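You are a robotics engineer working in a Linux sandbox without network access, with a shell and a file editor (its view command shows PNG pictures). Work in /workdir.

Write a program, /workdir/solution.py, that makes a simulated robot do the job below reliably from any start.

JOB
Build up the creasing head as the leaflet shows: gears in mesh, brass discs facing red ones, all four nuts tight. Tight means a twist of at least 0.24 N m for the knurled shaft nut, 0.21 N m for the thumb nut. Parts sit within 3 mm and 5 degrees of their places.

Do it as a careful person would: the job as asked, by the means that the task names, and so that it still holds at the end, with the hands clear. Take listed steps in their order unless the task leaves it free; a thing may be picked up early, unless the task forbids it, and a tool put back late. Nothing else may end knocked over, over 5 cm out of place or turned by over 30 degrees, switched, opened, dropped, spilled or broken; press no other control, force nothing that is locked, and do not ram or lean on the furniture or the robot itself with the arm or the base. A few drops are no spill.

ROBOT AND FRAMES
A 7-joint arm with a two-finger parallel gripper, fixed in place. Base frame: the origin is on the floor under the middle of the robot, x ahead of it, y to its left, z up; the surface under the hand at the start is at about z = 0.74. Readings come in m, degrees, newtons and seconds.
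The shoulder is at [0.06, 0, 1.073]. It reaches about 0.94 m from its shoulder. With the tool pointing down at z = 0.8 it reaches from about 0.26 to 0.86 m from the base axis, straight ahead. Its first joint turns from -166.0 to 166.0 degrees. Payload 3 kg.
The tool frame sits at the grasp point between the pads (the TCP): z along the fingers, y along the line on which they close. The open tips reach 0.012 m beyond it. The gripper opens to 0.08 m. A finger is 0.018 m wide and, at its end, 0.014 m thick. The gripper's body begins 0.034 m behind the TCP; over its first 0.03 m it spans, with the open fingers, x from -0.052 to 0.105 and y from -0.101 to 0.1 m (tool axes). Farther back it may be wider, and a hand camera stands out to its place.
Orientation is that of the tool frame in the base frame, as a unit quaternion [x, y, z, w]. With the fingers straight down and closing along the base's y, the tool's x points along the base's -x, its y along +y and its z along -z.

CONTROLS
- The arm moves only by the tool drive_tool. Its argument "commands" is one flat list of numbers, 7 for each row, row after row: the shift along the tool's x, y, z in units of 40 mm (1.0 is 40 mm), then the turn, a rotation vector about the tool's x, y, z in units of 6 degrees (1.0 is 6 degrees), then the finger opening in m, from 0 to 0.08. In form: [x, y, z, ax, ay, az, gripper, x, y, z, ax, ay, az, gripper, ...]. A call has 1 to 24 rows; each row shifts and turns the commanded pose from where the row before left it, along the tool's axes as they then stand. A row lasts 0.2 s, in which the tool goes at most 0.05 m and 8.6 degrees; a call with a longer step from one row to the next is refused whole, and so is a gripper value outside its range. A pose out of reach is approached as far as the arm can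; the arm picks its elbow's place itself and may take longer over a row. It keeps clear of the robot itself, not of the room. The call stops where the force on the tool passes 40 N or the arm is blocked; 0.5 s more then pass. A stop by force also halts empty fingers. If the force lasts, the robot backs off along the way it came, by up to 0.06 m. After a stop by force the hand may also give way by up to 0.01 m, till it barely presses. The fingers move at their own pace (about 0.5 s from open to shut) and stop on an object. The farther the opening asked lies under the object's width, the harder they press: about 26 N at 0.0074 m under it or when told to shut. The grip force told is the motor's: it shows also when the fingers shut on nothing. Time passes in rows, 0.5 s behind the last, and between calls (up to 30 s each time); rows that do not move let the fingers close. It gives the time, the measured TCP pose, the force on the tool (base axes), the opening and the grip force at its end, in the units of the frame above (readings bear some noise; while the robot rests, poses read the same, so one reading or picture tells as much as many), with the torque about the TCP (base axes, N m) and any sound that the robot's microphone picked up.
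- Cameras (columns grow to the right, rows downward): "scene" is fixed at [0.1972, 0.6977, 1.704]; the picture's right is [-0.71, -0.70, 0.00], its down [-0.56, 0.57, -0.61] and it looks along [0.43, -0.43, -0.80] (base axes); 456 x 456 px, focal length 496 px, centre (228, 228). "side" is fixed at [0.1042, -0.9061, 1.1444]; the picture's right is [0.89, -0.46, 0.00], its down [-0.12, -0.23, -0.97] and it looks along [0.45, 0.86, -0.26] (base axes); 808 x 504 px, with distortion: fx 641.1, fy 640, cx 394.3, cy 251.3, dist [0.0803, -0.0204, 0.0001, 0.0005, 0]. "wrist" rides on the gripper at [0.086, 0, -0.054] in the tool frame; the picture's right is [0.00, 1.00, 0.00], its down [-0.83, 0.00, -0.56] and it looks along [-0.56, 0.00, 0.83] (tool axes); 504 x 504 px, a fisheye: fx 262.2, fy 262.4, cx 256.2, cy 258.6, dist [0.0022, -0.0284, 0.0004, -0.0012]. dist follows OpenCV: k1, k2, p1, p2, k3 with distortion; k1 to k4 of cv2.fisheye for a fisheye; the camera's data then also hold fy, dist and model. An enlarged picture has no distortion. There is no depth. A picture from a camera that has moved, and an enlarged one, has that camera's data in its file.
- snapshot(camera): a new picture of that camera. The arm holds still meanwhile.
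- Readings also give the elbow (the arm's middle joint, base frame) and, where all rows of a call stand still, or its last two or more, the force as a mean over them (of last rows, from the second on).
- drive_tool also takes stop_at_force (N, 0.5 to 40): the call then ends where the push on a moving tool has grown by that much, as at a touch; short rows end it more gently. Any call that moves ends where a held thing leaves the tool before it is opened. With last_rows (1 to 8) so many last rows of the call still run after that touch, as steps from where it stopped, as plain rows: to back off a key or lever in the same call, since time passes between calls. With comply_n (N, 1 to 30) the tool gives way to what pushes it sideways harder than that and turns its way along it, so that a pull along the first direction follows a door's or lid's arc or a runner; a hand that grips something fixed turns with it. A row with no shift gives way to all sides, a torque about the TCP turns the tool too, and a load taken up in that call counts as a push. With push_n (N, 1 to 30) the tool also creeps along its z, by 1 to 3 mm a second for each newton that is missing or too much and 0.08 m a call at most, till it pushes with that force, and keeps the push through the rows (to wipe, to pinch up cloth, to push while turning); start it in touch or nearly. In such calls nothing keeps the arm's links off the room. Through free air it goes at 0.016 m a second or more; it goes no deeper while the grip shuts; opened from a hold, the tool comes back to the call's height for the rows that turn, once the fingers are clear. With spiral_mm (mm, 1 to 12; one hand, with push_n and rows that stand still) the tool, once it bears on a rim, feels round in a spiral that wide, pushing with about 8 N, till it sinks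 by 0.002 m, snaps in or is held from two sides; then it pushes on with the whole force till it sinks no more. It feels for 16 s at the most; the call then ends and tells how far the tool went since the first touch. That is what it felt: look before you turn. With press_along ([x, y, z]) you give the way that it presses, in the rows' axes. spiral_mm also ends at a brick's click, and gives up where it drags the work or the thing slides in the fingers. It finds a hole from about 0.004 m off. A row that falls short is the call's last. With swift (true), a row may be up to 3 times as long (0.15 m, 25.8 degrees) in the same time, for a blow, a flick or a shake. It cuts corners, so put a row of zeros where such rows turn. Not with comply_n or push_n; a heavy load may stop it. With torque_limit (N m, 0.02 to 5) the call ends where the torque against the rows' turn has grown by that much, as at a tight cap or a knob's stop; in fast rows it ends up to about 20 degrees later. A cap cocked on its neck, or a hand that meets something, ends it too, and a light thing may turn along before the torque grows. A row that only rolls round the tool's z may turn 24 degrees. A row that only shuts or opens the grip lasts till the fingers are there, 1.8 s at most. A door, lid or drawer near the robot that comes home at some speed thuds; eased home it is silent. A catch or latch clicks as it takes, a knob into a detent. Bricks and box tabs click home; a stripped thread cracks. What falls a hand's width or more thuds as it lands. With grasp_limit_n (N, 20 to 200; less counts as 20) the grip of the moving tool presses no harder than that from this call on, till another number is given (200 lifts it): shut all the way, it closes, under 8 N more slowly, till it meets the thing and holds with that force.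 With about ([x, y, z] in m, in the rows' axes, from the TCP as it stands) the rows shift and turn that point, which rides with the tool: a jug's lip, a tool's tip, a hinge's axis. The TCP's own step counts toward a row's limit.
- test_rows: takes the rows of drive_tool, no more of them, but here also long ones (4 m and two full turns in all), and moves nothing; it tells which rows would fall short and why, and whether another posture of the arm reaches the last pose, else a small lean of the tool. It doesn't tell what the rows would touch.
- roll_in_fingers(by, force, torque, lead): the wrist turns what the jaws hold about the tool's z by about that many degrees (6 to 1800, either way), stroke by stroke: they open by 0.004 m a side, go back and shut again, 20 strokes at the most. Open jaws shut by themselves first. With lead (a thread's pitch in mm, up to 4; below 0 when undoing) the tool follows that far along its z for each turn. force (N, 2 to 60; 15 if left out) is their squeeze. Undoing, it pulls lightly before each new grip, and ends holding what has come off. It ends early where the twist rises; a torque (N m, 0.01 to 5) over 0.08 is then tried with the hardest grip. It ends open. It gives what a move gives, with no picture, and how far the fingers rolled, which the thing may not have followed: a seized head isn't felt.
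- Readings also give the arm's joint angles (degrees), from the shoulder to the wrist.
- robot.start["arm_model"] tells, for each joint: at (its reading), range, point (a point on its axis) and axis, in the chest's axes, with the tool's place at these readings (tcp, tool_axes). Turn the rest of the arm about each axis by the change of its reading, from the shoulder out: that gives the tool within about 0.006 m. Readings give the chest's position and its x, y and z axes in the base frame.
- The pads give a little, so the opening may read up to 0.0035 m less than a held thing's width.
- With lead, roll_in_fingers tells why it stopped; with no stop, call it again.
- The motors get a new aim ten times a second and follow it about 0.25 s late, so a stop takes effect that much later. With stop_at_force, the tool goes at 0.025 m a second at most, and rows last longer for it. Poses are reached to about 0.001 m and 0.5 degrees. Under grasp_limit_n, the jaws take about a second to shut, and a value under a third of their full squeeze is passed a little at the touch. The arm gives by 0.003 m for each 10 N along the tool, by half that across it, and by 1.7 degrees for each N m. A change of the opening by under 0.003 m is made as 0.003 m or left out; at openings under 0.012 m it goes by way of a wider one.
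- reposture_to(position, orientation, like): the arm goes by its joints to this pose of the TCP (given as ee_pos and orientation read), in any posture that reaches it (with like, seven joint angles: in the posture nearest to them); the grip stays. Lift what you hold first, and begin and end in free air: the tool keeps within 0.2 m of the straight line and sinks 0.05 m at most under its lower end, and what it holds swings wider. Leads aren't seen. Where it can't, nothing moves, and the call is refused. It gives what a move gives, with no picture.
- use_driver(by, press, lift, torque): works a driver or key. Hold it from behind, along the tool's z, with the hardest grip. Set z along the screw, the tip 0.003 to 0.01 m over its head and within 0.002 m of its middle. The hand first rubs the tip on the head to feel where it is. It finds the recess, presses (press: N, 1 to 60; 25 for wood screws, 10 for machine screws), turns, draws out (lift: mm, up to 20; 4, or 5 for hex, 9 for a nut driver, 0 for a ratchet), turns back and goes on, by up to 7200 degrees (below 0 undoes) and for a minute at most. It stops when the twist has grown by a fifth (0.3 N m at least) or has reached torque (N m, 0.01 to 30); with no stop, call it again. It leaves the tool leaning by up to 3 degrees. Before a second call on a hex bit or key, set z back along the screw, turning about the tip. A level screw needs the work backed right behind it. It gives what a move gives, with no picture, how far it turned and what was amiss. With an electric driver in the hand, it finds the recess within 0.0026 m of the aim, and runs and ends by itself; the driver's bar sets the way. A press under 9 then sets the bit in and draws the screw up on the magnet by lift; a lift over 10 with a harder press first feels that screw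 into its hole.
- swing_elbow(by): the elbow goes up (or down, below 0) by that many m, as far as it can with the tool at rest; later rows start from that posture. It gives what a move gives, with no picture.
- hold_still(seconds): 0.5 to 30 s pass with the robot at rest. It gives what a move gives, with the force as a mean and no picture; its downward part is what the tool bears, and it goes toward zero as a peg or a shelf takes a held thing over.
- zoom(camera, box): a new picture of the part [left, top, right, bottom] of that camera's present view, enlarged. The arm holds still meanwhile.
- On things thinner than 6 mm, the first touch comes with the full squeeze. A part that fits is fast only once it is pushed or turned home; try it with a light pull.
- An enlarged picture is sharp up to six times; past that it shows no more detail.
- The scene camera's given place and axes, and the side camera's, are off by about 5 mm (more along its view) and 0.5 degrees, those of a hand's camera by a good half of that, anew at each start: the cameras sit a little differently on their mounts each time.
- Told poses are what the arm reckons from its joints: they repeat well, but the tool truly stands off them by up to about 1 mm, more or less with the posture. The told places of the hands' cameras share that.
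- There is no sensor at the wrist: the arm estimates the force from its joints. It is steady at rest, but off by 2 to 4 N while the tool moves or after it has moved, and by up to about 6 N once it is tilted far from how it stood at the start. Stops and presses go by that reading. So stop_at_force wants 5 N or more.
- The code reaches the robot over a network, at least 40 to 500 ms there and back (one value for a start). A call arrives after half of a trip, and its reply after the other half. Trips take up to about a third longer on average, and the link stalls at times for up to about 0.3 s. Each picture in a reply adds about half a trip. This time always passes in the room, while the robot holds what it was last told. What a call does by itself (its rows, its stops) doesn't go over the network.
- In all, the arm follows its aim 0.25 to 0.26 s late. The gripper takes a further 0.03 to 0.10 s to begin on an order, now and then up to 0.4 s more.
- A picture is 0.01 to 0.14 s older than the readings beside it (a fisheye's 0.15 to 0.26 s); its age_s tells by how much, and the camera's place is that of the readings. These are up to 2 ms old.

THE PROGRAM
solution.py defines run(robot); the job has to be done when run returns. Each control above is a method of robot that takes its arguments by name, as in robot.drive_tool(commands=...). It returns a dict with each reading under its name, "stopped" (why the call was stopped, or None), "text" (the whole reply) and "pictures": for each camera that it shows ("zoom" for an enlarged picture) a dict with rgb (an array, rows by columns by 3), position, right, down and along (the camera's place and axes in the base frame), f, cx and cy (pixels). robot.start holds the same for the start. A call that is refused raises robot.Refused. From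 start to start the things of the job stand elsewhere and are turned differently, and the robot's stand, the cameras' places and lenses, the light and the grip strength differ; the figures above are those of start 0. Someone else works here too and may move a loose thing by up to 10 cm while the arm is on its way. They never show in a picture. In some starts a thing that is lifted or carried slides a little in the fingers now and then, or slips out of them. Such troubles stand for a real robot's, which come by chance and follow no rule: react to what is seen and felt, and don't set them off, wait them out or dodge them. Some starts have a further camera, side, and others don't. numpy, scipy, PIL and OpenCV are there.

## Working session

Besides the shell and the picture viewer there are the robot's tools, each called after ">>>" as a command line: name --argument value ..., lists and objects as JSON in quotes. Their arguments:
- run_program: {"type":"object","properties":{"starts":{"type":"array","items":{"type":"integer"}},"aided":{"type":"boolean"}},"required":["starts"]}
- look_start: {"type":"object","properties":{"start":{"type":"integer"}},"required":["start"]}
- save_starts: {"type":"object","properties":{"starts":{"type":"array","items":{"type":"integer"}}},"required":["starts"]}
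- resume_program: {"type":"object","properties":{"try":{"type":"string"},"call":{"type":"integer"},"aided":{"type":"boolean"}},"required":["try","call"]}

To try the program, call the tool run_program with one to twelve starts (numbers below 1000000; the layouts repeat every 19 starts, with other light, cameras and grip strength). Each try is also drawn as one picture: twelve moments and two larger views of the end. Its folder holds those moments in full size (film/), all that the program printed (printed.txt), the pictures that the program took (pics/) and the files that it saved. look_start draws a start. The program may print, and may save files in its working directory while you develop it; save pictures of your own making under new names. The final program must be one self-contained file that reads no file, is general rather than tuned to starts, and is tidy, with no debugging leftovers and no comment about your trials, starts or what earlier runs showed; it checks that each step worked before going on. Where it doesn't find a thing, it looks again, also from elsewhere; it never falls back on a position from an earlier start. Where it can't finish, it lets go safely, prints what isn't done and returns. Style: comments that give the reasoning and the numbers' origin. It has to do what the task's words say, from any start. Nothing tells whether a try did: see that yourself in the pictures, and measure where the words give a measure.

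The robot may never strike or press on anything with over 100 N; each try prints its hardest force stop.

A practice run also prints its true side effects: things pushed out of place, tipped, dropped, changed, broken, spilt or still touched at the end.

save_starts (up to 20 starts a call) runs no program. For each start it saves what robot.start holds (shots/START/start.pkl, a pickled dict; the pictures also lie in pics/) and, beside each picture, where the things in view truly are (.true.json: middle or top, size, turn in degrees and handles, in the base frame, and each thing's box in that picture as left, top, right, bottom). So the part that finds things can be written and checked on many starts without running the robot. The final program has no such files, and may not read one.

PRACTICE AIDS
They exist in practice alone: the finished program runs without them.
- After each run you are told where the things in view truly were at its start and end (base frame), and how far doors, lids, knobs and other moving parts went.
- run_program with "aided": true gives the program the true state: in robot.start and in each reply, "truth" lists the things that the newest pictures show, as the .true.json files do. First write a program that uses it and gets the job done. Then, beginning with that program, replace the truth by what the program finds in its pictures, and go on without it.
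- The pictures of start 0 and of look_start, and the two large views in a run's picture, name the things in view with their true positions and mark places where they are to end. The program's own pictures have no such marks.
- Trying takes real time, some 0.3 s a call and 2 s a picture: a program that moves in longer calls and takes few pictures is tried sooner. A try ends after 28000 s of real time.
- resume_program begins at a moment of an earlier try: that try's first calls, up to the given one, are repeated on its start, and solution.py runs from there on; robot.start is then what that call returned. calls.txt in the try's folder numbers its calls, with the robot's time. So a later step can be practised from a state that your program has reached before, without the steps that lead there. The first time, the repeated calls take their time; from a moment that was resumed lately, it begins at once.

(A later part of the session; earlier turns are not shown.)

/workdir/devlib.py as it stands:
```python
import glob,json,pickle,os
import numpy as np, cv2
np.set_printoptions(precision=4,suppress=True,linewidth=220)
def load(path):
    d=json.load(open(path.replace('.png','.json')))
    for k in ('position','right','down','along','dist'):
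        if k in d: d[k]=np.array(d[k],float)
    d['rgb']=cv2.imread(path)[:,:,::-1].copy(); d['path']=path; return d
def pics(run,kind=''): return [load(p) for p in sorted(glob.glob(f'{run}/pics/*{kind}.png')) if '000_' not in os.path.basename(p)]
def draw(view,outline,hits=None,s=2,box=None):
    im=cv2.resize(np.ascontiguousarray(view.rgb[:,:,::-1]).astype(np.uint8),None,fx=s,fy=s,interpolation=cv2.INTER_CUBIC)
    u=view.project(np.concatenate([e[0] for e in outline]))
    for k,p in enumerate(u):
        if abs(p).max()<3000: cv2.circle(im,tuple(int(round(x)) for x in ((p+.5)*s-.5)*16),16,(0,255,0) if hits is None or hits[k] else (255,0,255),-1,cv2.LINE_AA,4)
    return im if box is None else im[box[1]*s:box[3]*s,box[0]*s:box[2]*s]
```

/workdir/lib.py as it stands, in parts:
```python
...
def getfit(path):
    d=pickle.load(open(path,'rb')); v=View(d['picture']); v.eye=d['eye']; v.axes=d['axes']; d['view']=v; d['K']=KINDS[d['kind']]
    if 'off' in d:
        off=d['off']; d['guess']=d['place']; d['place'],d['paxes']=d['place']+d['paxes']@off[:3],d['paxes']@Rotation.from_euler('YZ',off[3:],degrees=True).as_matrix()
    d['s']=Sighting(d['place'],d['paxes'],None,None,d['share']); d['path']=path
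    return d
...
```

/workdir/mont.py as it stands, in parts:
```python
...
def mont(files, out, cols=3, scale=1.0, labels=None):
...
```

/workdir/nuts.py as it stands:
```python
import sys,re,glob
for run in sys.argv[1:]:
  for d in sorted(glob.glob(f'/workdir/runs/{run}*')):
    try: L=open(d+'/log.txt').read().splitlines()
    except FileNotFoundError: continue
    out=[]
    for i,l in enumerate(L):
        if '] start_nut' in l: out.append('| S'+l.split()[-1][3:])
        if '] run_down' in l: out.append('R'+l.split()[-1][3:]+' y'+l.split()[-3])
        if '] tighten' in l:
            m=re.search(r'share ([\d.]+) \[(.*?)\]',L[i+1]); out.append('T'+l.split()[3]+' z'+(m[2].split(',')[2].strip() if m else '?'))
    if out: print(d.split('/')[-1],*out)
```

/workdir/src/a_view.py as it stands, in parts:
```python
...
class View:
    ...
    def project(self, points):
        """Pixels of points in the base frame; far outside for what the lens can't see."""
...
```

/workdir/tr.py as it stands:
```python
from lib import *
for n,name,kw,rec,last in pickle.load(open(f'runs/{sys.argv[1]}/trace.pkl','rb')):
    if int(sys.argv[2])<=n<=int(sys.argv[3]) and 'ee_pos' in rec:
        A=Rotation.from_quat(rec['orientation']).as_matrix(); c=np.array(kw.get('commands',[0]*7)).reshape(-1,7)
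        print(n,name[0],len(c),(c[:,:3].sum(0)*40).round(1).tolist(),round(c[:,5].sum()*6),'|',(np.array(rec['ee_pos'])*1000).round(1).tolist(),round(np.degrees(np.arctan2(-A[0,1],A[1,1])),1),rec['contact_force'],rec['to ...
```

```bash
cd /workdir; cat src/f_arm.py; cat src/dev.py src/z_dev.py
```

```text
# ---------------------------------------------------------------- moving and looking
class Arm:
    """Drives the tool to poses given as place, yaw and tilt. Rows are relative, so it keeps
    track of the pose, and takes it anew from each picture and after each stop."""

    def __init__(self, robot):
        self.robot, self.reading = robot, robot.start
        self.lens = robot.start["pictures"]["wrist"]
        self.mount = np.zeros(6)
        self.opening = OPEN
        self.shoulder = np.add(robot.start["arm_model"]["point"][1], robot.start["chest position"])
        self.seats = []
        self.take_reading()
        self.take_pose(View(self.lens))

    def take_reading(self):
        self.place = np.array(self.reading["ee_pos"], float)
        self.axes = Rotation.from_quat(self.reading["orientation"]).as_matrix()

    def take_pose(self, view):
        """The camera's told pose is steadier than the tool's. The mean over all pictures of how
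        the two differ is the camera's seat on the hand, and with it one gives the other."""
        self.take_reading()
        self.seats.append(np.vstack([view.told_eye - self.place, view.told_axes]) @ self.axes)
        seat = np.mean(self.seats, 0)
        self.seat = seat[0], Rotation.from_matrix(seat[1:]).as_matrix()
        self.axes = view.told_axes.T @ self.seat[1]
        self.place = view.told_eye - self.axes @ self.seat[0]

    def view_from(self, place, axes):
        """The hand camera as it would stand with the tool at that pose."""
        right, down, along = self.seat[1] @ axes.T
        told = dict(self.lens, position=place + axes @ self.seat[0], right=right, down=down, along=along)
        return View(told, self.mount)

    def bearing(self, place):
        return np.degrees(np.arctan2(*(place - self.shoulder)[1::-1]))

    @property
    def yaw(self):
        """The yaw as the last joint has it: within 180 degrees of its range's middle."""
        middle = self.bearing(self.place) + 45
        return middle + wrap(np.degrees(np.arctan2(-self.axes[0, 1], self.axes[1, 1])) - middle)

    @property
    def tilt(self):
        return np.degrees(np.arctan2(self.axes[2, 0], -self.axes[2, 2]))

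    def chain(self, angles):
        """For these joint angles: the elbow's swivel, as posture() takes it, how the tool is turned
        from its pose in the arm's model, and its place."""
        model, turned, shift, pivots = self.robot.start["arm_model"], np.eye(3), np.zeros(3), []
        for at, point, axis, angle in zip(model["at"], model["point"], model["axis"], angles):
            pivots.append(turned @ point + shift)
            step = Rotation.from_rotvec(unit(turned @ axis) * (angle - at), degrees=True).as_matrix()
            turned, shift = step @ turned, step @ (shift - pivots[-1]) + pivots[-1]
        elbow, line = pivots[3] - pivots[1], unit(pivots[4] - pivots[1])
        up = unit(UP - line[2] * line)
        swivel = np.arctan2(elbow @ cross(line, up), elbow @ up)
        return np.array([swivel, *turned.ravel(), *(turned @ model["tcp"] + shift)])

    @property
    def swivel(self):
        return np.degrees(self.chain(self.reading["joint angles"])[0])

    @property
    def hand(self):
        return self.place, self.axes, self.opening

    @property
    def width(self):
        return self.reading["gripper_width"]

    @property
    def twist(self):
        return self.reading["torque"][2]

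    def follow(self, poses, **options):
        """Goes through (place, axes, opening), a row each. Tells whether it got to the end."""
        for first in range(0, len(poses), 24):
            rows = []
            for place, axes, self.opening in poses[first:first + 24]:
                spin = Rotation.from_matrix(self.axes.T @ axes).as_rotvec(degrees=True)
                rows += [*(place - self.place) @ self.axes / 0.04, *spin / 6, self.opening]
                self.place, self.axes = np.array(place, float), axes
            self.reading = self.robot.drive_tool(commands=[round(float(v), 6) for v in rows], **options)
            if self.reading["stopped"] or any("out of reach" in key for key in self.reading):
                self.take_reading()
                return False
        return True

    def path(self, place, yaw, tilt, step):
        """Poses on the way, curved round the shoulder so that all of them are within reach."""
        def polar(point):
            return [np.hypot(*(point - self.shoulder)[:2]), self.bearing(point), point[2]]

        start, end = np.array([*polar(self.place), self.yaw, self.tilt]), np.array([*polar(place), yaw, tilt])
        change = end - start
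        length = np.linalg.norm([change[0], np.radians(change[1]) * max(start[0], end[0]), change[2]])
        count = int(max(length / step, np.hypot(*change[3:]) / 8.0)) + 1
        return [(self.shoulder * [1, 1, 0] + turn("z", bearing) @ [radius, 0, z], facing(*angles))
                for radius, bearing, z, *angles in start + change * np.arange(1, count + 1)[:, None] / count]

    def move(self, place, yaw=None, tilt=None, opening=None, step=0.048, **options):
        yaw, tilt = self.yaw if yaw is None else yaw, self.tilt if tilt is None else tilt
        opening = self.opening if opening is None else opening
        return self.follow([(*pose, opening) for pose in self.path(place, yaw, tilt, step)], **options)

    def shift(self, by, step=0.048, **options):
        """A straight move that leaves the tool's axes as they are."""
        count = int(np.linalg.norm(by) / step) + 1
        return self.follow([(self.place + by * (k + 1) / count, self.axes, self.opening) for k in range(count)],
                           **options)

    def grip(self, opening):
        self.follow([(self.place, self.axes, opening)])

    def roll(self, degrees, **options):
        """Turns about the tool's z, clockwise as seen from above, in rows of 24 degrees at most."""
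        count = int(abs(degrees) / 23.9) + 1
        turns = turn("z", degrees * np.arange(1, count + 1)[:, None] / count)
        return self.follow([(self.place, self.axes @ turned, self.opening) for turned in turns], **options)

    def lift_elbow(self):
        """Brings the elbow to its highest place, from which it drifts as the arm moves about.
        There, joint 3 stands at 0 and joint 1 at about the tool's bearing."""
        angles, bearing = np.array(self.reading["joint angles"], float), self.bearing(self.place)
        wanted = np.array([0.0, *self.chain(angles)[1:]])
        guess = [bearing, angles[1] * np.cos(np.radians(angles[0] - bearing)), 0.0, *angles[3:]]
        like = least_squares(lambda tried: self.chain(tried) - wanted, guess).x
        # Halfway between the two postures the tool dips, so it starts higher by as much.
        dip = wanted[-1] - self.chain((angles + like) / 2)[-1]
        if dip > 5 * MM:
            self.shift(min(dip, 0.05) * UP)
        with suppress(self.robot.Refused):
            self.reading = self.robot.reposture_to(position=list(self.reading["ee_pos"]), like=like.tolist(),
                                                   orientation=list(self.reading["orientation"]))
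        self.take_reading()

    def rest(self):
        """Lets the readings settle."""
        self.reading = self.robot.hold_still(seconds=0.5)

    def look(self, points=None):
        """A picture from the hand camera: all of its view, or enlarged round the points."""
        time.sleep(0.3)     # its pictures are up to 0.26 s old
        if points is None:
            picture = self.robot.snapshot(camera="wrist")["pictures"]["wrist"]
        else:
            pixels = self.view_from(self.place, self.axes).project(np.array(points))
            pixels = np.clip(pixels[pixels[:, 0] > -1e3].reshape(-1, 2), 0, 504)
            middle = (pixels.min(0) + pixels.max(0)) / 2 if len(pixels) else np.full(2, 252.0)
            # Under 84 of the 504 px (six times) nothing is gained.
            half = min(np.abs(pixels - middle).max(initial=39) + 3, 252)
            middle = np.clip(middle, half, 504 - half)
            box = [int(v) for v in (*(middle - half), *(middle + half))]
            picture = self.robot.zoom(camera="wrist", box=box)["pictures"]["zoom"]
        view = View(picture, self.mount)
        self.take_pose(view)
        return view

class Trace:
    def __init__(s, robot):
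        s._r = robot; s.start = robot.start; s.Refused = robot.Refused; s.n = 0; s.log = []; s.f = open('trace.txt', 'w'); s.t0=time.time()
        s.last = robot.start
    def __getattr__(s, name):
        def call(**kw):
            import pickle
            try:
                r = getattr(s._r, name)(**kw)
            except s.Refused as e:
                s.f.write(f'REFUSED {name} {e}\n'); s.f.flush(); raise
            s.n += 1
            if 'ee_pos' in r: s.last = r
            rec = {k: v for k, v in r.items() if k not in ('pictures',)}
            s.log.append((s.n, name, kw, rec, {k: s.last[k] for k in ('ee_pos', 'orientation', 'joint angles', 'gripper_width')}))
            a = {k: (v if k != 'commands' else len(v)//7) for k, v in kw.items()}
            line = f'{s.n} [{time.time()-s.t0:.0f}] {name} {a}'
            if 'ee_pos' in r:
                line += ' ' + ' '.join(f'{r[k]}' for k in ('clock', 'ee_pos', 'orientation', 'contact_force', 'torque', 'gripper_width', 'grip_force', 'joint angles', 'stopped'))
                line += ' ' + str({k: v for k, v in r.items() if k not in ('clock', 'ee_pos', 'orientation', 'contact_force', 'torque', 'gripper_width', 'grip_force', 'joint angles', 'stopped', 'text', 'pictures', 'truth', 'elbow', 'chest position', 'chest axes', "joints allow a turn about the tool's z of")})
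            elif name == 'test_rows': line += ' ' + r['text']
            s.f.write(line + '\n'); s.f.flush()
            return r
        return call
    def save(s):
        import pickle
        pickle.dump(s.log, open('trace.pkl', 'wb'))


# ================================================================= DEV
import pickle, os, traceback
KINDS={k.name:k for k in RINGS+(BAR,)}
def dump(job,step,robot):
    b=job.bench; a=job.arm
    st={k:v for k,v in a.robot.start.items() if k!='pictures'}; st['pictures']={'wrist':a.lens}
    d=dict(step=step,call=robot.n,start=st,mount=a.mount,seats=a.seats,seat=a.seat,opening=a.opening,place=a.place,axes=a.axes,base=(b.base.origin,b.base.yaw),leaflet=b.leaflet and (b.leaflet.origin,b.leaflet.yaw),
           parts=[(p.kind.name,p.place,p.doubt,p.yaw,p.lean) for p in b.parts],stack=b.stack,bridged=b.bridged,bare=b.bare,
           job={k:v for k,v in job.__dict__.items() if k not in('arm','bench','held','grasp','dragged','dropped')})
    pickle.dump(d,open(f'state{step}.pkl','wb'))
def restore(robot,path):
    d=pickle.load(open(path,'rb')); now=robot.start; robot.start=d['start']; robot.n=d['call']
    job=Job(robot); a=job.arm; a.reading=now; a.mount=d['mount']; a.seats=d['seats']; a.seat=d['seat']; a.opening=d['opening']; a.place=d['place']; a.axes=d['axes']
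    b=job.bench=Bench(Base(*d['base']),a.shoulder); b.leaflet=d['leaflet'] and Frame(*d['leaflet']); b.parts=[Part(KINDS[n],*r) for n,*r in d['parts']]
    b.stack=d['stack']; b.bridged=d['bridged']; b.bare=d['bare']; job.__dict__.update(d['job'])
    return job,d['step']
LOG=open('log.txt','w'); ROBOT=None
def log(*a):
    LOG.write(f'[{ROBOT.n} {ROBOT.last.get("clock",0):.0f}s] '+' '.join(str(x) for x in a)+'\n'); LOG.flush()
def mm(v): return np.round(np.array(v)*1000,1).tolist()
_vi=View.__init__
def _init(v,picture,mount=None): v.picture=picture; _vi(v,picture,mount)
View.__init__=_init
_locate=locate
def locate(view,kind,place,axes,shifts,turns,hides=None,frame=None):
    import inspect
    s=_locate(view,kind,place,axes,shifts,turns,hides,frame); who=inspect.stack()[1].function
    if frame is None:
        log('  ',who,kind.name,f'share {s.share:.2f}',mm(s.shift),s.turns[1:].round(1).tolist())
        keep(who,view,kind,s.place,s.axes,s.share,dict(guess=place,gaxes=axes))
    return s
def keep(who,view,kind,place,axes,share,more):
    os.makedirs('fits',exist_ok=True)
    pickle.dump(dict(picture=view.picture,eye=view.eye,axes=view.axes,kind=kind.name,place=place,paxes=axes,share=share,who=who,tool=JOB.arm.hand,table=JOB.table,**more),open(f'fits/{ROBOT.n:04d}_{who}.pkl','wb'))
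_fallen=locate_fallen
def locate_fallen(view,kind,middle,table,hides,may_rest,axis):
    t=time.time(); p,share=_fallen(view,kind,middle,table,hides,may_rest,axis); A=turn('z',p.yaw)@turn('y',p.lean); c=p.place+p.height/2*UP
    if A[:,2]@(c-view.eye)>0: A=A*[1,-1,-1]
    log('  FALLEN',kind.name,f'share {share:.2f}',mm(JOB.base.local(p.place)),f'yaw {p.yaw-JOB.base.yaw:.0f} lean {p.lean:.0f} {time.time()-t:.0f}s')
    keep('zfallen',view,kind,c-kind.height/2*A[:,2],A,share,dict(middle=middle))
    return p,share
def wrapm(cls,name,fmt):
    f=getattr(cls,name)
    def g(self,*a,**k):
        r=f(self,*a,**k); log(name,fmt(self,a,r)); return r
    setattr(cls,name,g)
def gtxt(j,g,room): return 'NONE' if g is None else f'yaw {g.yaw-j.base.yaw:.0f} tilt {g.tilt} op {g.opening*1000:.0f} lift {g.lift*1000:.0f} aside {g.aside*1000:.0f} swing {g.swing:.0f} room {room*1000:.1f}'
wrapm(Job,'choose',lambda j,a,r:f'{r[0].kind.name} at {mm(j.base.local(r[0].place)[:2])} doubt {r[0].doubt*1000:.1f} {gtxt(j,r[1],r[2])}')
wrapm(Job,'take',lambda j,a,r:f'width {j.arm.width} grip {j.arm.reading["grip_force"]} z {j.arm.reading["ee_pos"][2]} F {j.arm.reading["contact_force"]} swivel {j.arm.swivel:.0f}')
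wrapm(Job,'set_down',lambda j,a,r:f'{mm(j.base.local(j.bench.parts[-1].place)[:2])} z {j.arm.reading["ee_pos"][2]}')
wrapm(Job,'feel_table',lambda j,a,r:f'{r:.4f} was {j.table:.4f} F {j.arm.reading["contact_force"]}')
wrapm(Job,'survey',lambda j,a,r:f'base {mm(j.base.origin)} {j.base.yaw:.2f} mount {mm(j.arm.mount)} parts '+' '.join(f'{k.name.split()[-2]}:{sum(p.kind is k for p in j.bench.parts)}' for k in KINDS.values()))
wrapm(Job,'start_nut',lambda j,a,r:f'underside {j.underside-j.table:.4f}')
wrapm(Job,'drag',lambda j,a,r:f'{a[0].kind.name} by {mm(a[1][-1][1]@j.base.axes)} now '+str([mm(j.base.local(p.place)[:2]) for p in j.bench.parts if p.kind is a[0].kind]))
wrapm(Job,'draw_in',lambda j,a,r:f'z {j.arm.place[2]-j.table:.3f} reach {np.hypot(*(j.source-j.arm.shoulder)[:2]):.3f}')
wrapm(Job,'roll_gear',lambda j,a,r:str(a))
wrapm(Job,'get_at',lambda j,a,r:f'{a[0].kind.name} {gtxt(j,a[1],a[2])}')
wrapm(Job,'run_down',lambda j,a,r:f'z {j.arm.place[2]:.4f} yaw {j.arm.yaw:.0f} underside {j.underside-j.table:.4f}')
wrapm(Job,'tighten',lambda j,a,r:f'{r:.2f} yaw {j.arm.yaw:.0f}')
wrapm(Job,'search',lambda j,a,r:f'{a[0].name} {len(a[1])} {r}')
_lift=Arm.lift_elbow
def lift(a):
    s,p=a.swivel,a.place; _lift(a); log(f'lift_elbow {s:.1f} -> {a.swivel:.1f} moved {mm(a.place-p)}')
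Arm.lift_elbow=lift
wrapm(Job,'let_go',lambda j,a,r:f'z {j.arm.reading["ee_pos"][2]} yaw {j.arm.yaw-j.base.yaw:.1f}')
_print=print
def print(*a): _print(*a); log('PRINT',*a)
_attempt=Job.attempt
def run(robot):
    global ROBOT,JOB
    robot=ROBOT=Trace(robot); t0=time.time(); k=0
    try:
        if RESUME: JOB,first=restore(robot,RESUME)
        else:
            JOB=Job(robot); JOB.attempt(JOB.survey); first=FIRST
        job=JOB
        if HOOK: HOOK(job)
        try:
            for k,(name,*call) in enumerate(job.steps()):
                if k<first or k in SKIP: continue
                if k>=LAST: break
                dump(job,k,robot); log(f'== {k} {name}')
                if ABSENT and call[0]==job.put_ring and k%ABSENT==0:
                    log('absent:'); job.behold(call[1],job.base.at(0,call[2]*SHAFT_Y,job.bench.stack[call[2]]))
                job.attempt(*call)
            else: k+=1
            dump(job,k,robot)
        except (Stuck,robot.Refused) as e: print('STUCK',k,e)
        job.withdraw(); _print('done',k,f'sim {robot.last["clock"]:.0f}s real {time.time()-t0:.0f}s')
    except Exception as e:
        _print(traceback.format_exc()[-700:]); log(traceback.format_exc())
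    robot.save()
def juggle(job,kinds,n):
    for k in range(n):
        kind=kinds[k%len(kinds)]
        def once():
            job.fetch(kind); job.travel(job.base.at(-0.1,0,0),job.base.yaw+90); job.inspect(); job.set_down()
        try: job.attempt(once)
        except Stuck as e: print('STUCK',e); break
HOOK=None; RESUME=None; LAST=99; FIRST=1; SKIP=(); ABSENT=0
def topple(job,kind):
    part,grasp,room=job.choose(kind); bench=job.bench
    if not (grasp and grasp.plain): job.fetch(kind); job.set_down(); part=bench.parts[-1]
    ways=[Grasp(yaw,-26,min(2*kind.radius+16*MM,OPEN)) for yaw in bench.yaws(part.place,job.base.yaw+90)]
    grasp,room=bench.roomiest([ways],part.place)
    if room<1*MM:
        job.fetch(kind); job.set_down(); part=bench.parts[-1]
        ways=[Grasp(yaw,-26,min(2*kind.radius+16*MM,OPEN)) for yaw in bench.yaws(part.place,job.base.yaw+90)]
        grasp,room=bench.roomiest([ways],part.place)
    job.take(part,grasp,room); job.grasp=replace(job.grasp,swing=68); job.set_down(); bench.parts.pop()
    job.dropped,job.left_at=kind,job.arm.place
def drop_at(job,kind,x,y,z):
    job.fetch(kind); job.travel(job.base.at(x,y,0),job.base.yaw+90); job.arm.shift((job.table+z+DEPTH-job.arm.place[2])*UP,0.02)
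    job.let_go(); job.dropped=kind
def recover(job,kind):
    def once():
        job.fetch(kind); job.travel(job.base.at(-0.1,0,0),job.base.yaw+90); job.inspect(); job.set_down()
    job.attempt(once)
def trial(job,items):
    for f,kind,*a in items:
        log('#### ',f.__name__,kind.name,a)
        try: job.attempt(f,job,kind,*a); log('#### recover'); recover(job,kind)
        except Stuck as e: print('STUCK',e)
```

```bash
cd /workdir; grep -n "" runs/038_start117/log.txt | sed -n '/== 16/,$p' | head -60; ls runs/038_start117/fits | tail -20; cat vfal.py; python3 nuts.py 038 >/dev/null; python3 tr.py 038_start114 325 350
```

```text
158:[315 549s] == 16 start the shaft nut by the red label
159:[315 549s] choose shaft nut at [-0.8, -319.6] doubt 1.4 yaw 90 tilt 0 op 50 lift 0 aside 0 swing 0 room 5.0
160:[318 555s]    hover shaft nut share 0.64 [-0.2, -4.3, 0.1] [-0.0, 0.0]
161:[321 561s] draw_in z 0.015 reach 0.621
162:[321 561s] take width 0.0331 grip 32.0 z 0.7531 F [-0.8, 0.1, 0.2] swivel -16
163:[321 561s] get_at shaft nut yaw 90 tilt 0 op 50 lift 0 aside 0 swing 0 room 5.0
164:[322 562s] PRINT Trying again: the shaft nut slipped out of the fingers.
165:[325 566s] lift_elbow -12.7 -> 0.1 moved [-0.1, -0.1, 11.4]
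166:[327 570s] search shaft nut 1 True
167:[327 570s] choose shaft nut at [-38.6, -300.0] doubt 1.9 yaw 90 tilt 0 op 50 lift 0 aside 0 swing 0 room 5.0
168:[330 576s]    hover shaft nut share 0.65 [-0.6, -4.6, 0.0] [0.0, 0.0]
169:[333 583s] draw_in z 0.015 reach 0.582
170:[333 583s] take width 0.0335 grip 32.0 z 0.753 F [-3.1, -0.1, 0.9] swivel 0
171:[333 583s] get_at shaft nut yaw 90 tilt 0 op 50 lift 0 aside 0 swing 0 room 5.0
172:[336 586s]    inspect shaft nut share 0.78 [-0.3, 0.3, 0.6] [-0.1, -0.0]
173:[344 601s] PRINT Trying again: the thread did not take the shaft nut.
174:[347 606s]    inspect shaft nut share 0.73 [-0.4, 0.3, 0.6] [-0.1, 0.0]
175:[355 620s] PRINT Trying again: the thread did not take the shaft nut.
176:[358 625s]    inspect shaft nut share 0.72 [-0.4, 0.3, 0.6] [-0.1, 0.0]
177:[366 640s] PRINT Trying again: the thread did not take the shaft nut.
178:[369 644s]    inspect shaft nut share 0.70 [-0.4, 0.3, 0.6] [-0.2, -0.0]
179:[377 659s] PRINT Trying again: the thread did not take the shaft nut.
180:[380 663s]    inspect shaft nut share 0.71 [-0.3, 0.3, 0.5] [-0.2, -0.0]
181:[388 678s] PRINT Trying again: the thread did not take the shaft nut.
182:[391 682s]    inspect shaft nut share 0.72 [-0.4, 0.2, 0.6] [-0.2, -0.0]
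183:[399 697s] PRINT Trying again: the thread did not take the shaft nut.
184:[402 702s]    inspect shaft nut share 0.70 [-0.4, 0.2, 0.6] [-0.1, 0.0]
185:[410 716s] PRINT Trying again: the thread did not take the shaft nut.
186:[413 721s]    inspect shaft nut share 0.74 [-0.6, 0.2, 0.7] [-0.1, 0.0]
187:[421 736s] PRINT Trying again: the thread did not take the shaft nut.
188:[424 740s]    inspect shaft nut share 0.76 [-0.4, 0.3, 0.6] [-0.1, -0.0]
189:[432 755s] PRINT Trying again: the thread did not take the shaft nut.
190:[433 756s] PRINT STUCK 16 too many attempts went wrong
191:[435 759s] lift_elbow -21.4 -> -0.5 moved [-1.0, -0.1, 28.1]
192:[440 769s] set_down [-175.0, 50.0] z 0.7535
0263_inspect.pkl
0270_behold.pkl
0273_hover.pkl
0279_inspect.pkl
0286_behold.pkl
0289_hover.pkl
0302_hover.pkl
0308_inspect.pkl
0315_behold.pkl
0318_hover.pkl
0330_hover.pkl
0336_inspect.pkl
0347_inspect.pkl
0358_inspect.pkl
0369_inspect.pkl
0380_inspect.pkl
0391_inspect.pkl
0402_inspect.pkl
0413_inspect.pkl
0424_inspect.pkl
from lib import *
ims=[]
for a in sys.argv[1:]:
    run,c=a.split(':')
    d=getfit(sorted(glob.glob(f'runs/{run}/fits/{int(c):04d}_*.pkl'))[-1]); v=d['view']
    P=d.get('middle',d['place']); u=v.project(P); h=v.focal[0]*0.055/np.linalg.norm(P-v.eye); f=330/2/h
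    M=np.array([[f,0,165-f*u[0]],[0,f,165-f*u[1]]]); im=cv2.warpAffine(np.clip(v.rgb[:,:,::-1],0,255).astype(np.uint8),M,(330,330),flags=cv2.INTER_CUBIC)
    sg=d['s']; Q=np.concatenate([sg.place+e[0]@sg.axes.T for e in outline_of(d['K'],(v.eye-sg.place)@sg.axes)])
    for p in v.project(Q): cv2.circle(im,tuple(int(x) for x in (M@[*p,1])*16),12,(0,0,255),-1,cv2.LINE_AA,4)
    cv2.drawMarker(im,(165,165),(255,0,0)); cv2.putText(im,f"{a} {sg.share:.2f}",(3,14),0,0.5,(0,255,255),1); ims.append(im)
mont(ims,'v/a.png',4)
325 d 1 [1.0, -1.4, 0.6] 0 | [836.9, 128.0, 798.5] 89.5 [-2.2, 1.5, 0.9] 0.04 0.0502 
326 d 12 [0.0, 0.0, 45.0] 0 | [837.3, 127.8, 753.6] 89.5 [0.5, 0.2, 0.3] 0.0 0.0502 
327 d 1 [0.0, 0.0, 0.0] 0 | [837.3, 127.8, 753.5] 89.5 [0.0, 0.2, 0.4] 0.01 0.0334 
328 d 6 [0.0, 0.0, -225.2] 0 | [836.3, 128.1, 978.0] 89.5 [-1.2, -1.1, -1.5] 0.13 0.0334 
329 d 7 [31.4, 192.4, 0.0] -50 | [660.4, 24.9, 977.2] 139.8 [-1.8, -0.9, 0.4] 0.01 0.0334 
331 d 1 [0.6, -0.8, -0.0] 0 | [660.7, 25.4, 977.7] 139.8 [-1.4, -0.4, 0.1] -0.05 0.0334 
332 d 3 [0.0, 0.0, 45.9] 0 | [661.3, 24.8, 931.8] 139.8 [-1.0, -0.3, -1.8] -0.03 0.0334 
333 d 12 [0.0, 0.0, 29.0] 0 | [661.6, 24.4, 904.7] 139.8 [-0.7, -2.0, -0.1] 0.08 0.0334 in row 12: the force on the tool
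334 d 2 [-0.0, 0.0, 1.5] 0 | [661.6, 24.7, 903.2] 139.8 [-1.2, -1.6, -1.0] 0.18 0.0334 
335 d 9 [-0.1, 0.0, 8.0] 0 | [661.5, 23.7, 897.7] 139.6 [-3.6, -2.8, 0.8] 0.15 0.0327 in row 7: the force on the tool 
336 d 3 [-0.0, -0.0, 2.5] 0 | [661.5, 23.7, 897.7] 139.6 [-3.6, -3.1, 4.5] 0.16 0.0327 
337 d 14 [-0.6, 0.2, 2.0] 100 | [659.6, 23.7, 897.2] 40.4 [-10.4, -3.2, 8.1] -0.09 0.0327 
338 d 4 [0.0, 0.0, -4.0] 0 | [659.6, 23.7, 897.2] 40.4 [-6.9, -3.1, 0.3] -0.07 0.0327 
339 h 1 [0, 0, 0] 0 | [659.6, 23.7, 897.2] 40.4 [-7.1, -3.1, 0.1] -0.1 0.0327 
340 d 1 [0.0, 0.0, 2.5] 0 | [659.6, 23.7, 897.2] 40.4 [-9.8, -3.1, 6.3] -0.1 0.0327 
341 d 1 [0.0, 0.0, 0.0] 0 | [659.6, 23.8, 897.2] 40.5 [-2.6, 0.3, 0.5] -0.07 0.0437 
342 d 5 [0.0, 0.0, 0.0] -100 | [661.3, 24.8, 895.2] 140.7 [-0.4, -0.8, 0.4] 0.08 0.0437 
343 d 1 [0.0, -0.3, -3.2] 0 | [662.1, 26.0, 898.6] 140.2 [-0.4, -0.2, -0.2] 0.0 0.0437 
344 d 1 [0.0, 0.0, 0.0] 0 | [660.9, 24.4, 898.4] 140.0 [-4.3, -2.0, 1.1] -0.06 0.0334 
345 d 5 [0.0, 0.0, 0.0] 100 | [660.7, 24.5, 898.0] 40.3 [-4.5, -3.2, 0.7] 0.03 0.0334 
346 d 1 [0.0, 0.0, 0.0] 0 | [660.7, 24.5, 897.9] 40.2 [-0.6, -0.1, 0.9] 0.01 0.0433 
347 d 5 [0.0, 0.0, 0.0] -100 | [660.8, 25.6, 897.9] 140.7 [-1.3, 0.7, 1.0] -0.01 0.0433 
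348 d 1 [0.0, 0.0, 0.5] 0 | [661.0, 25.6, 898.1] 140.2 [-2.1, 0.9, 0.8] -0.01 0.0433 
349 d 1 [0.0, 0.0, 0.0] 0 | [660.4, 24.7, 898.0] 140.1 [-7.8, -3.8, 2.1] 0.05 0.0334 
350 d 5 [0.0, 0.0, 0.0] 100 | [660.8, 24.7, 897.6] 40.0 [-5.1, -4.0, 1.8] 0.1 0.0334 
```

```bash
cd /workdir; ls runs/038_start119/fits | tail -14; ls runs/038_start114/fits | sed -n '40,60p'; python3 vfal.py 038_start117:318 038_start117:330 038_start117:336 038_start117:347 038_start114:324 038_start114:330; grep -n "SHAFT_NUT\|THUMB_NUT" src/d_things.py src/g_shapes.py; sed -n 1,75p src/d_things.py
```

```text
0302_hover.pkl
0308_inspect.pkl
0315_behold.pkl
0318_hover.pkl
0329_hover.pkl
0335_inspect.pkl
0346_inspect.pkl
0357_inspect.pkl
0368_inspect.pkl
0379_inspect.pkl
0390_inspect.pkl
0401_inspect.pkl
0412_inspect.pkl
0425_inspect.pkl
0274_behold.pkl
0277_hover.pkl
0290_hover.pkl
0296_inspect.pkl
0303_behold.pkl
0306_hover.pkl
0312_inspect.pkl
0321_behold.pkl
0324_hover.pkl
0330_inspect.pkl
0496_behold.pkl
0548_behold.pkl
0551_hover.pkl
0565_hover.pkl
0571_inspect.pkl
0726_behold.pkl
0729_hover.pkl
0735_inspect.pkl
0743_behold.pkl
0749_hover.pkl
0755_inspect.pkl
src/d_things.py:26:SHAFT_NUT = Kind("shaft nut", (-0.2, 0.03, 0.05, 0.4, -1.0, 1.0), drum(16.9, 14, 1), 6.1)
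src/d_things.py:27:THUMB_NUT = Kind("thumb nut", (-0.3, 0.08, 0.07, 0.5, -4, -0.45), drum(13.9, 14, 1), 4.3)
src/d_things.py:31:RINGS = (GEAR, BLUE, YELLOW, GREEN, BRASS, RED, SHAFT_NUT, THUMB_NUT)


# ---------------------------------------------------------------- the things of the job
class Kind:
    """A kind of part. `colour` bounds its tint, less the table's: from, to for each channel.
    `wall` is its outside from the underside up, as (radius, height) in mm."""

    def __init__(self, name, colour, wall, bore):
        self.name, self.colour, self.bore = name, colour, bore * MM
        self.radius, self.height = np.max(wall, 0) * MM
        self.profile = wall + [(bore + 1, wall[-1][1]), (bore, wall[-1][1] - 1)]


def drum(radius, height, chamfer, *between):
    return [(radius - chamfer, 0), (radius, chamfer), *between, (radius, height - chamfer), (radius - chamfer, height)]


# Sizes and tints as measured in the hand camera's pictures. Shadows change the first two
# channels by under 0.05, so they pass for none of these.
GEAR = Kind("drive gear", (-0.25, 0.03, 0.11, 0.42, -1.5, 0.9), [(27.5, 0), (27.5, 12)], 8.3)
BLUE = Kind("short blue spacer", (-2, -0.15, 0.38, 2, -3, 2), drum(14, 12, 0.6), 8.3)
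YELLOW = Kind("long yellow spacer", (-0.05, 0.4, -3, -0.55, -3, 2), drum(14, 28, 0.6), 8.3)
GREEN = Kind("medium green spacer", (-2, -0.3, -2, -0.12, -3, 2), drum(14, 20, 0.6), 8.3)
BRASS = Kind("brass disc", (-0.03, 0.4, -1.1, -0.22, -3, 2), drum(22, 14, 0.5, (22, 5), (24.4, 7.3), (22, 9)), 8.3)
RED = Kind("red disc", (0.45, 3, -0.3, 0.5, -3, 2), drum(24.4, 14, 0.5, (24.4, 4.5), (21.5, 7), (24.4, 9.5)), 8.3)
SHAFT_NUT = Kind("shaft nut", (-0.2, 0.03, 0.05, 0.4, -1.0, 1.0), drum(16.9, 14, 1), 6.1)
THUMB_NUT = Kind("thumb nut", (-0.3, 0.08, 0.07, 0.5, -4, -0.45), drum(13.9, 14, 1), 4.3)
BAR = Kind("bridge bar", (-0.7, -0.2, -0.1, 0.25, -3, 2), [(15, 0), (15, 12)], 5)
TOOTH, TOOTH_FLANK, GEAR_GROOVE = 18.0, MM * np.array([(22.3, 2.1), (27.5, 0.65)]), 19.5 * MM
BAR_HOLES = MM * np.array([(-92, 6), (-25, 6), (25, 6), (92, 6)])
RINGS = (GEAR, BLUE, YELLOW, GREEN, BRASS, RED, SHAFT_NUT, THUMB_NUT)
BAR_HALF = 110 * MM
PAPER, LEAFLET_HALF, LEAFLET_HEIGHT, LEAFLET_LEAN = (-0.12, 0.06, 0.06, 0.3, -0.05, 1.0), 0.215, 0.31, np.radians(30)

# The base, in its own frame: y along the row of uprights towards the yellow label, x away
# from the labels, z up from the table.
PLATE_HALF, PLATE_RIM, PLATE_TOP = MM * np.array([50.1, 115.1]), 12.5 * MM, 15.3 * MM
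TAB_HALF, TAB_TOP = MM * np.array([11, 138]), 8 * MM
LABEL_X, LABEL_Y = MM * np.array([-46.15, -33.85]), MM * np.array([6.85, 43.2])
WASHER_RADIUS, WASHER_RIM, WASHER_TOP, STACK_TOP = 14 * MM, 18.1 * MM, 20 * MM, 134 * MM
SHAFT_Y, SHAFT_RADIUS, SHAFT_TIP, SHAFT_TOP = 25 * MM, 8 * MM, 3.5 * MM, 174 * MM
POST_Y, POST_RADIUS, POST_TOP = 92 * MM, 8.7 * MM, 158.8 * MM
STUD_RADIUS, STUD_TIP, STUD_TOP = 4 * MM, 2.8 * MM, 186 * MM


@dataclass(eq=False)
class Part:
    """A loose part: the middle of its underside, and how far off that may be. `yaw` is the bar's
    direction, or the way in which a fallen ring's axis leans by `lean` degrees."""
    kind: Kind
    place: np.ndarray
    doubt: float
    yaw: float = 0.0
    lean: float = 0.0

    @property
    def height(self):
        return max(self.kind.height, 2 * self.kind.radius * np.sin(np.radians(self.lean)))

    @property
    def axis(self):
        return turn("z", self.yaw) @ turn("y", self.lean) @ UP


class Frame:
    """A place on the table and a direction."""

    def __init__(self, origin, yaw):
        self.origin, self.yaw, self.axes = np.array(origin, float), yaw, turn("z", yaw)

    def at(self, x, y, z):
        return self.origin + np.stack(np.broadcast_arrays(x, y, z), -1) @ self.axes.T

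    def local(self, points):
        return (points - self.origin) @ self.axes
```

View /workdir/v/a.png

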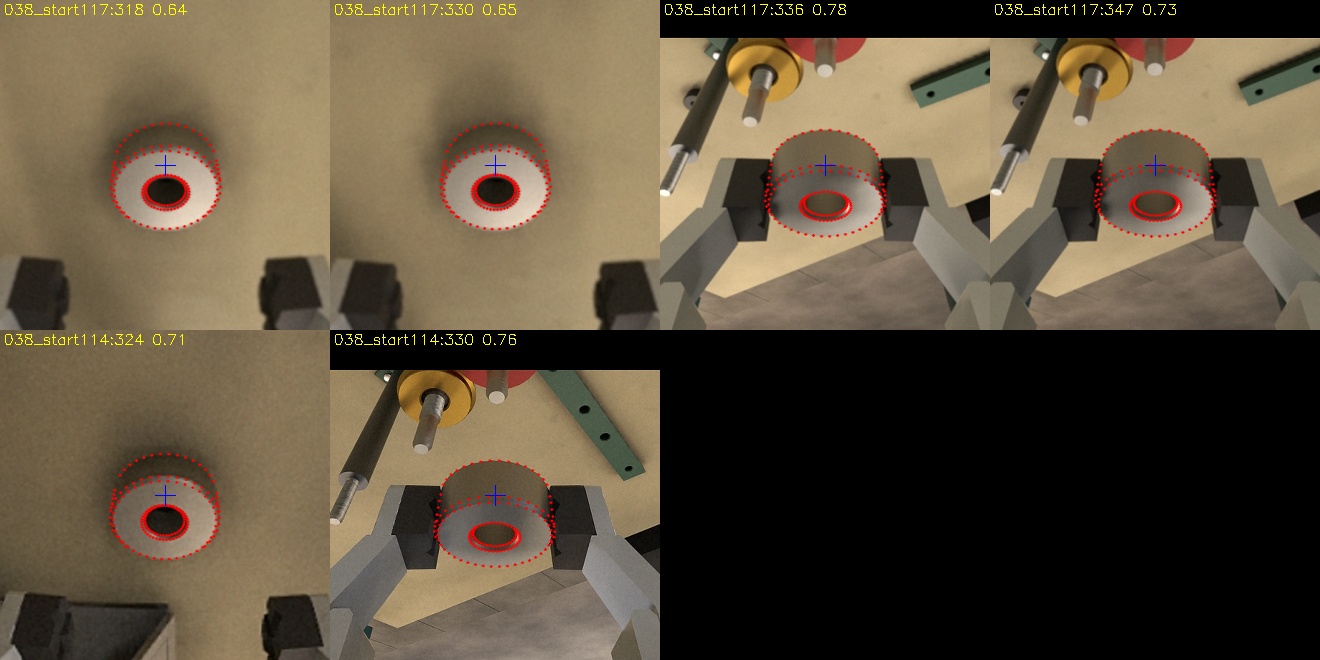

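```bash
cd /workdir; cat > vraw.py <<'E'
from lib import *
ims=[]
for a in sys.argv[1:]:
    run,c=a.split(':')
    d=getfit(sorted(glob.glob(f'runs/{run}/fits/{int(c):04d}_*.pkl'))[-1]); v=d['view']
    P=d['place']+d['paxes'][:,2]*0.007; u=v.project(P); h=v.focal[0]*0.024/np.linalg.norm(P-v.eye); f=330/2/h
    M=np.array([[f,0,165-f*u[0]],[0,f,165-f*u[1]]]); im=cv2.warpAffine(np.clip(v.rgb[:,:,::-1],0,255).astype(np.uint8),M,(330,330),flags=cv2.INTER_CUBIC)
    cv2.putText(im,f"{a}",(3,14),0,0.5,(0,255,255),1); ims.append(im)
mont(ims,'v/a.png',4)
E
python3 vraw.py 038_start117:318 038_start117:330 038_start117:336 038_start114:330 038_start119:318 038_start119:329 038_start119:335 038_start114:571; ls runs/038_start117/film runs/038_start117/pics | head -50; python3 tr.py 038_start119 320 345
```

```text
runs/038_start117/film:
00_0s.png
01_33s.png
02_77s.png
03_101s.png
04_148s.png
05_185s.png
06_261s.png
07_325s.png
08_449s.png
09_557s.png
10_727s.png
11_773s.png

runs/038_start117/pics:
000_scene.json
000_scene.png
000_side.json
000_side.png
000_wrist.json
000_wrist.png
002_wrist.json
002_wrist.png
004_wrist.json
004_wrist.png
007_wrist.json
007_wrist.png
010_wrist.json
010_wrist.png
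011_zoom.json
011_zoom.png
013_wrist.json
013_wrist.png
016_wrist.json
016_wrist.png
018_wrist.json
018_wrist.png
019_zoom.json
019_zoom.png
033_wrist.json
033_wrist.png
041_zoom.json
041_zoom.png
052_zoom.json
052_zoom.png
056_wrist.json
056_wrist.png
064_zoom.json
064_zoom.png
072_zoom.json
320 d 12 [0.0, 0.0, 45.0] 0 | [471.6, 329.0, 753.1] 90.2 [-2.1, 0.3, 0.8] 0.19 0.05 
321 d 1 [0.0, 0.0, 0.0] 0 | [471.4, 328.5, 752.6] 90.2 [-1.1, -1.6, 0.6] 0.12 0.0326 
322 d 6 [0.0, 0.0, -225.2] 0 | [471.5, 329.0, 915.7] 90.2 [1.0, -0.5, -0.3] -0.09 0.0 in row 5: the held thing left th
323 d 2 [0.3, -0.4, -63.1] 0 | [471.0, 329.0, 979.0] 90.2 [0.3, 0.7, -0.8] -0.1 0.0 
324 d 1 [0.0, 0.0, 0.0] 0 | [471.1, 329.1, 978.7] 90.2 [0.4, 0.8, -0.6] -0.11 0.0801 
325 d 7 [0.1, -0.0, -40.0] 52 | [470.9, 328.7, 1018.2] 38.5 [-1.8, -0.3, -1.0] -0.01 0.0801 
327 d 7 [-63.6, -103.8, 39.6] -51 | [598.8, 334.8, 978.8] 90.4 [-1.1, 0.1, 1.3] -0.05 0.05 
328 d 6 [0.0, 0.0, 180.2] 0 | [598.5, 335.3, 799.2] 90.2 [-2.7, 0.2, 0.2] 0.11 0.05 
330 d 1 [0.5, 0.4, -0.2] 0 | [597.4, 334.1, 798.7] 90.2 [-0.1, -0.6, -0.3] 0.08 0.05 
331 d 12 [0.0, 0.0, 45.0] 0 | [597.7, 334.3, 753.2] 90.2 [-0.3, 0.2, 1.0] 0.09 0.05 
332 d 1 [0.0, 0.0, 0.0] 0 | [597.6, 334.2, 753.0] 90.2 [-0.7, 0.2, 0.6] 0.13 0.0332 
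333 d 6 [0.0, 0.0, -225.2] 0 | [598.4, 334.1, 977.8] 90.1 [0.2, 0.3, -0.4] 0.05 0.0332 
334 d 7 [264.3, -7.5, 0.0] -50 | [708.9, 74.9, 978.2] 139.5 [-2.3, -0.7, 0.5] -0.07 0.0332 
336 d 1 [-0.3, -0.1, -0.0] 0 | [709.4, 75.4, 978.0] 140.6 [-0.3, 0.2, -2.4] 0.01 0.0332 
337 d 3 [0.0, 0.0, 46.2] 0 | [709.4, 75.8, 931.0] 140.6 [-1.1, -0.4, -0.3] 0.17 0.0332 
338 d 12 [0.0, 0.0, 29.0] 0 | [709.3, 75.8, 902.8] 140.6 [0.1, -1.8, 1.5] 0.16 0.0332 
339 d 9 [0.0, 0.0, 8.0] 0 | [709.5, 75.7, 894.3] 140.6 [-1.2, 0.3, 1.7] 0.01 0.0332 
340 d 14 [-0.0, 0.2, 2.0] 100 | [709.5, 76.0, 892.8] 40.5 [-1.2, -2.1, -1.1] -0.01 0.0332 
341 d 4 [0.0, 0.0, -4.0] 0 | [709.2, 75.9, 897.5] 40.6 [-1.2, -0.1, -2.2] -0.1 0.0332 
342 h 1 [0, 0, 0] 0 | [709.2, 75.9, 897.3] 40.6 [-1.2, -0.3, -2.3] -0.1 0.0332 
343 d 1 [0.0, 0.0, 2.5] 0 | [709.3, 75.9, 895.1] 40.6 [-1.2, -0.1, -2.1] -0.02 0.0332 
344 d 3 [0.0, 0.0, -84.4] 0 | [708.7, 75.5, 979.0] 40.6 [0.9, 0.5, -1.5] -0.11 0.0332 
345 d 13 [-0.1, -0.1, 0.0] -100 | [709.4, 75.2, 978.7] 140.3 [-1.9, -0.5, -0.2] 0.02 0.0332 
```

View /workdir/v/a.png

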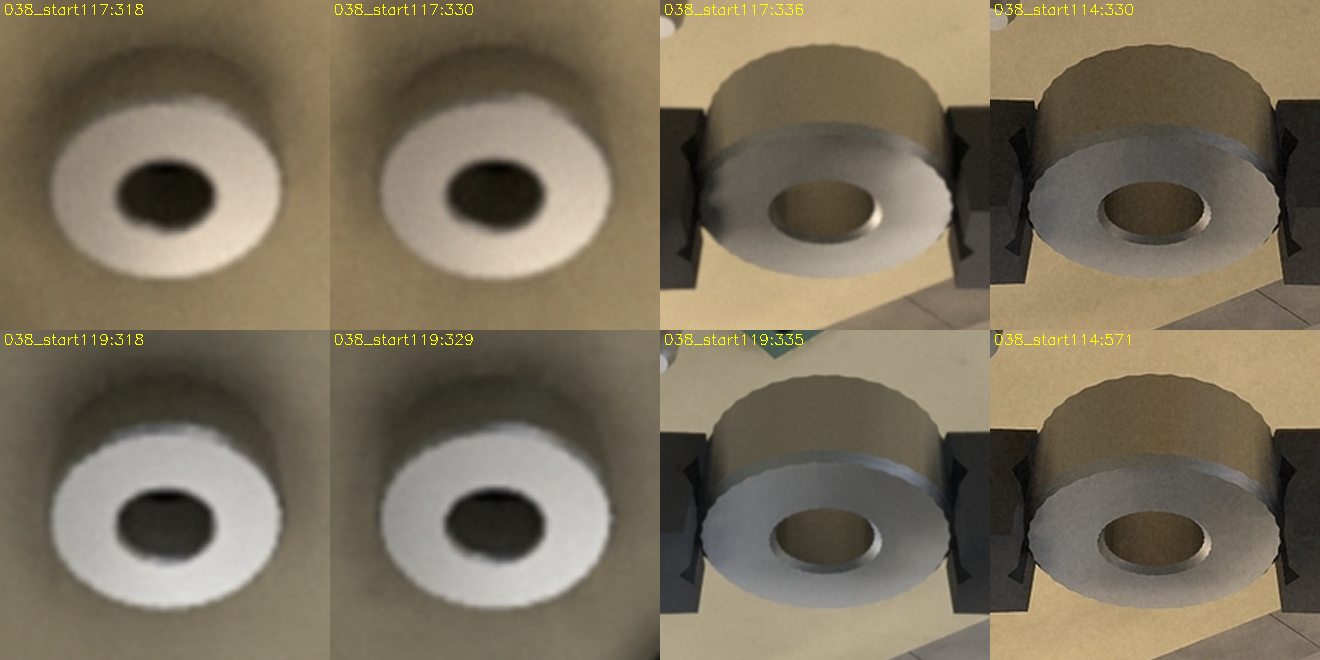

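```bash
cd /workdir; grep -l "nut slipped" runs/*/printed.txt | while read f; do echo "$f: $(grep -c 'shaft nut slipped' $f) shaft, $(grep -c 'thumb nut slipped' $f) thumb, notake $(grep -c 'did not take' $f) ; $(tail -1 $f)"; done; echo; grep -l "did not take" runs/*/printed.txt
```

```text
runs/029_start11/printed.txt: 2 shaft, 0 thumb, notake 0 ; done 1 sim 587s real 683s
runs/029_start4/printed.txt: 1 shaft, 0 thumb, notake 0 ; done 1 sim 792s real 967s
runs/032_start108/printed.txt: 1 shaft, 0 thumb, notake 0 ; done 25 sim 1509s real 2015s
runs/038_start117/printed.txt: 1 shaft, 0 thumb, notake 9 ; done 16 sim 772s real 1109s
runs/038_start119/printed.txt: 1 shaft, 0 thumb, notake 9 ; done 16 sim 828s real 1220s
runs/038_start128/printed.txt: 1 shaft, 0 thumb, notake 0 ; done 18 sim 1078s real 1568s
runs/038_start132/printed.txt: 1 shaft, 0 thumb, notake 0 ; done 25 sim 1657s real 2502s

runs/020_start1/printed.txt
runs/038_start117/printed.txt
runs/038_start119/printed.txt
```

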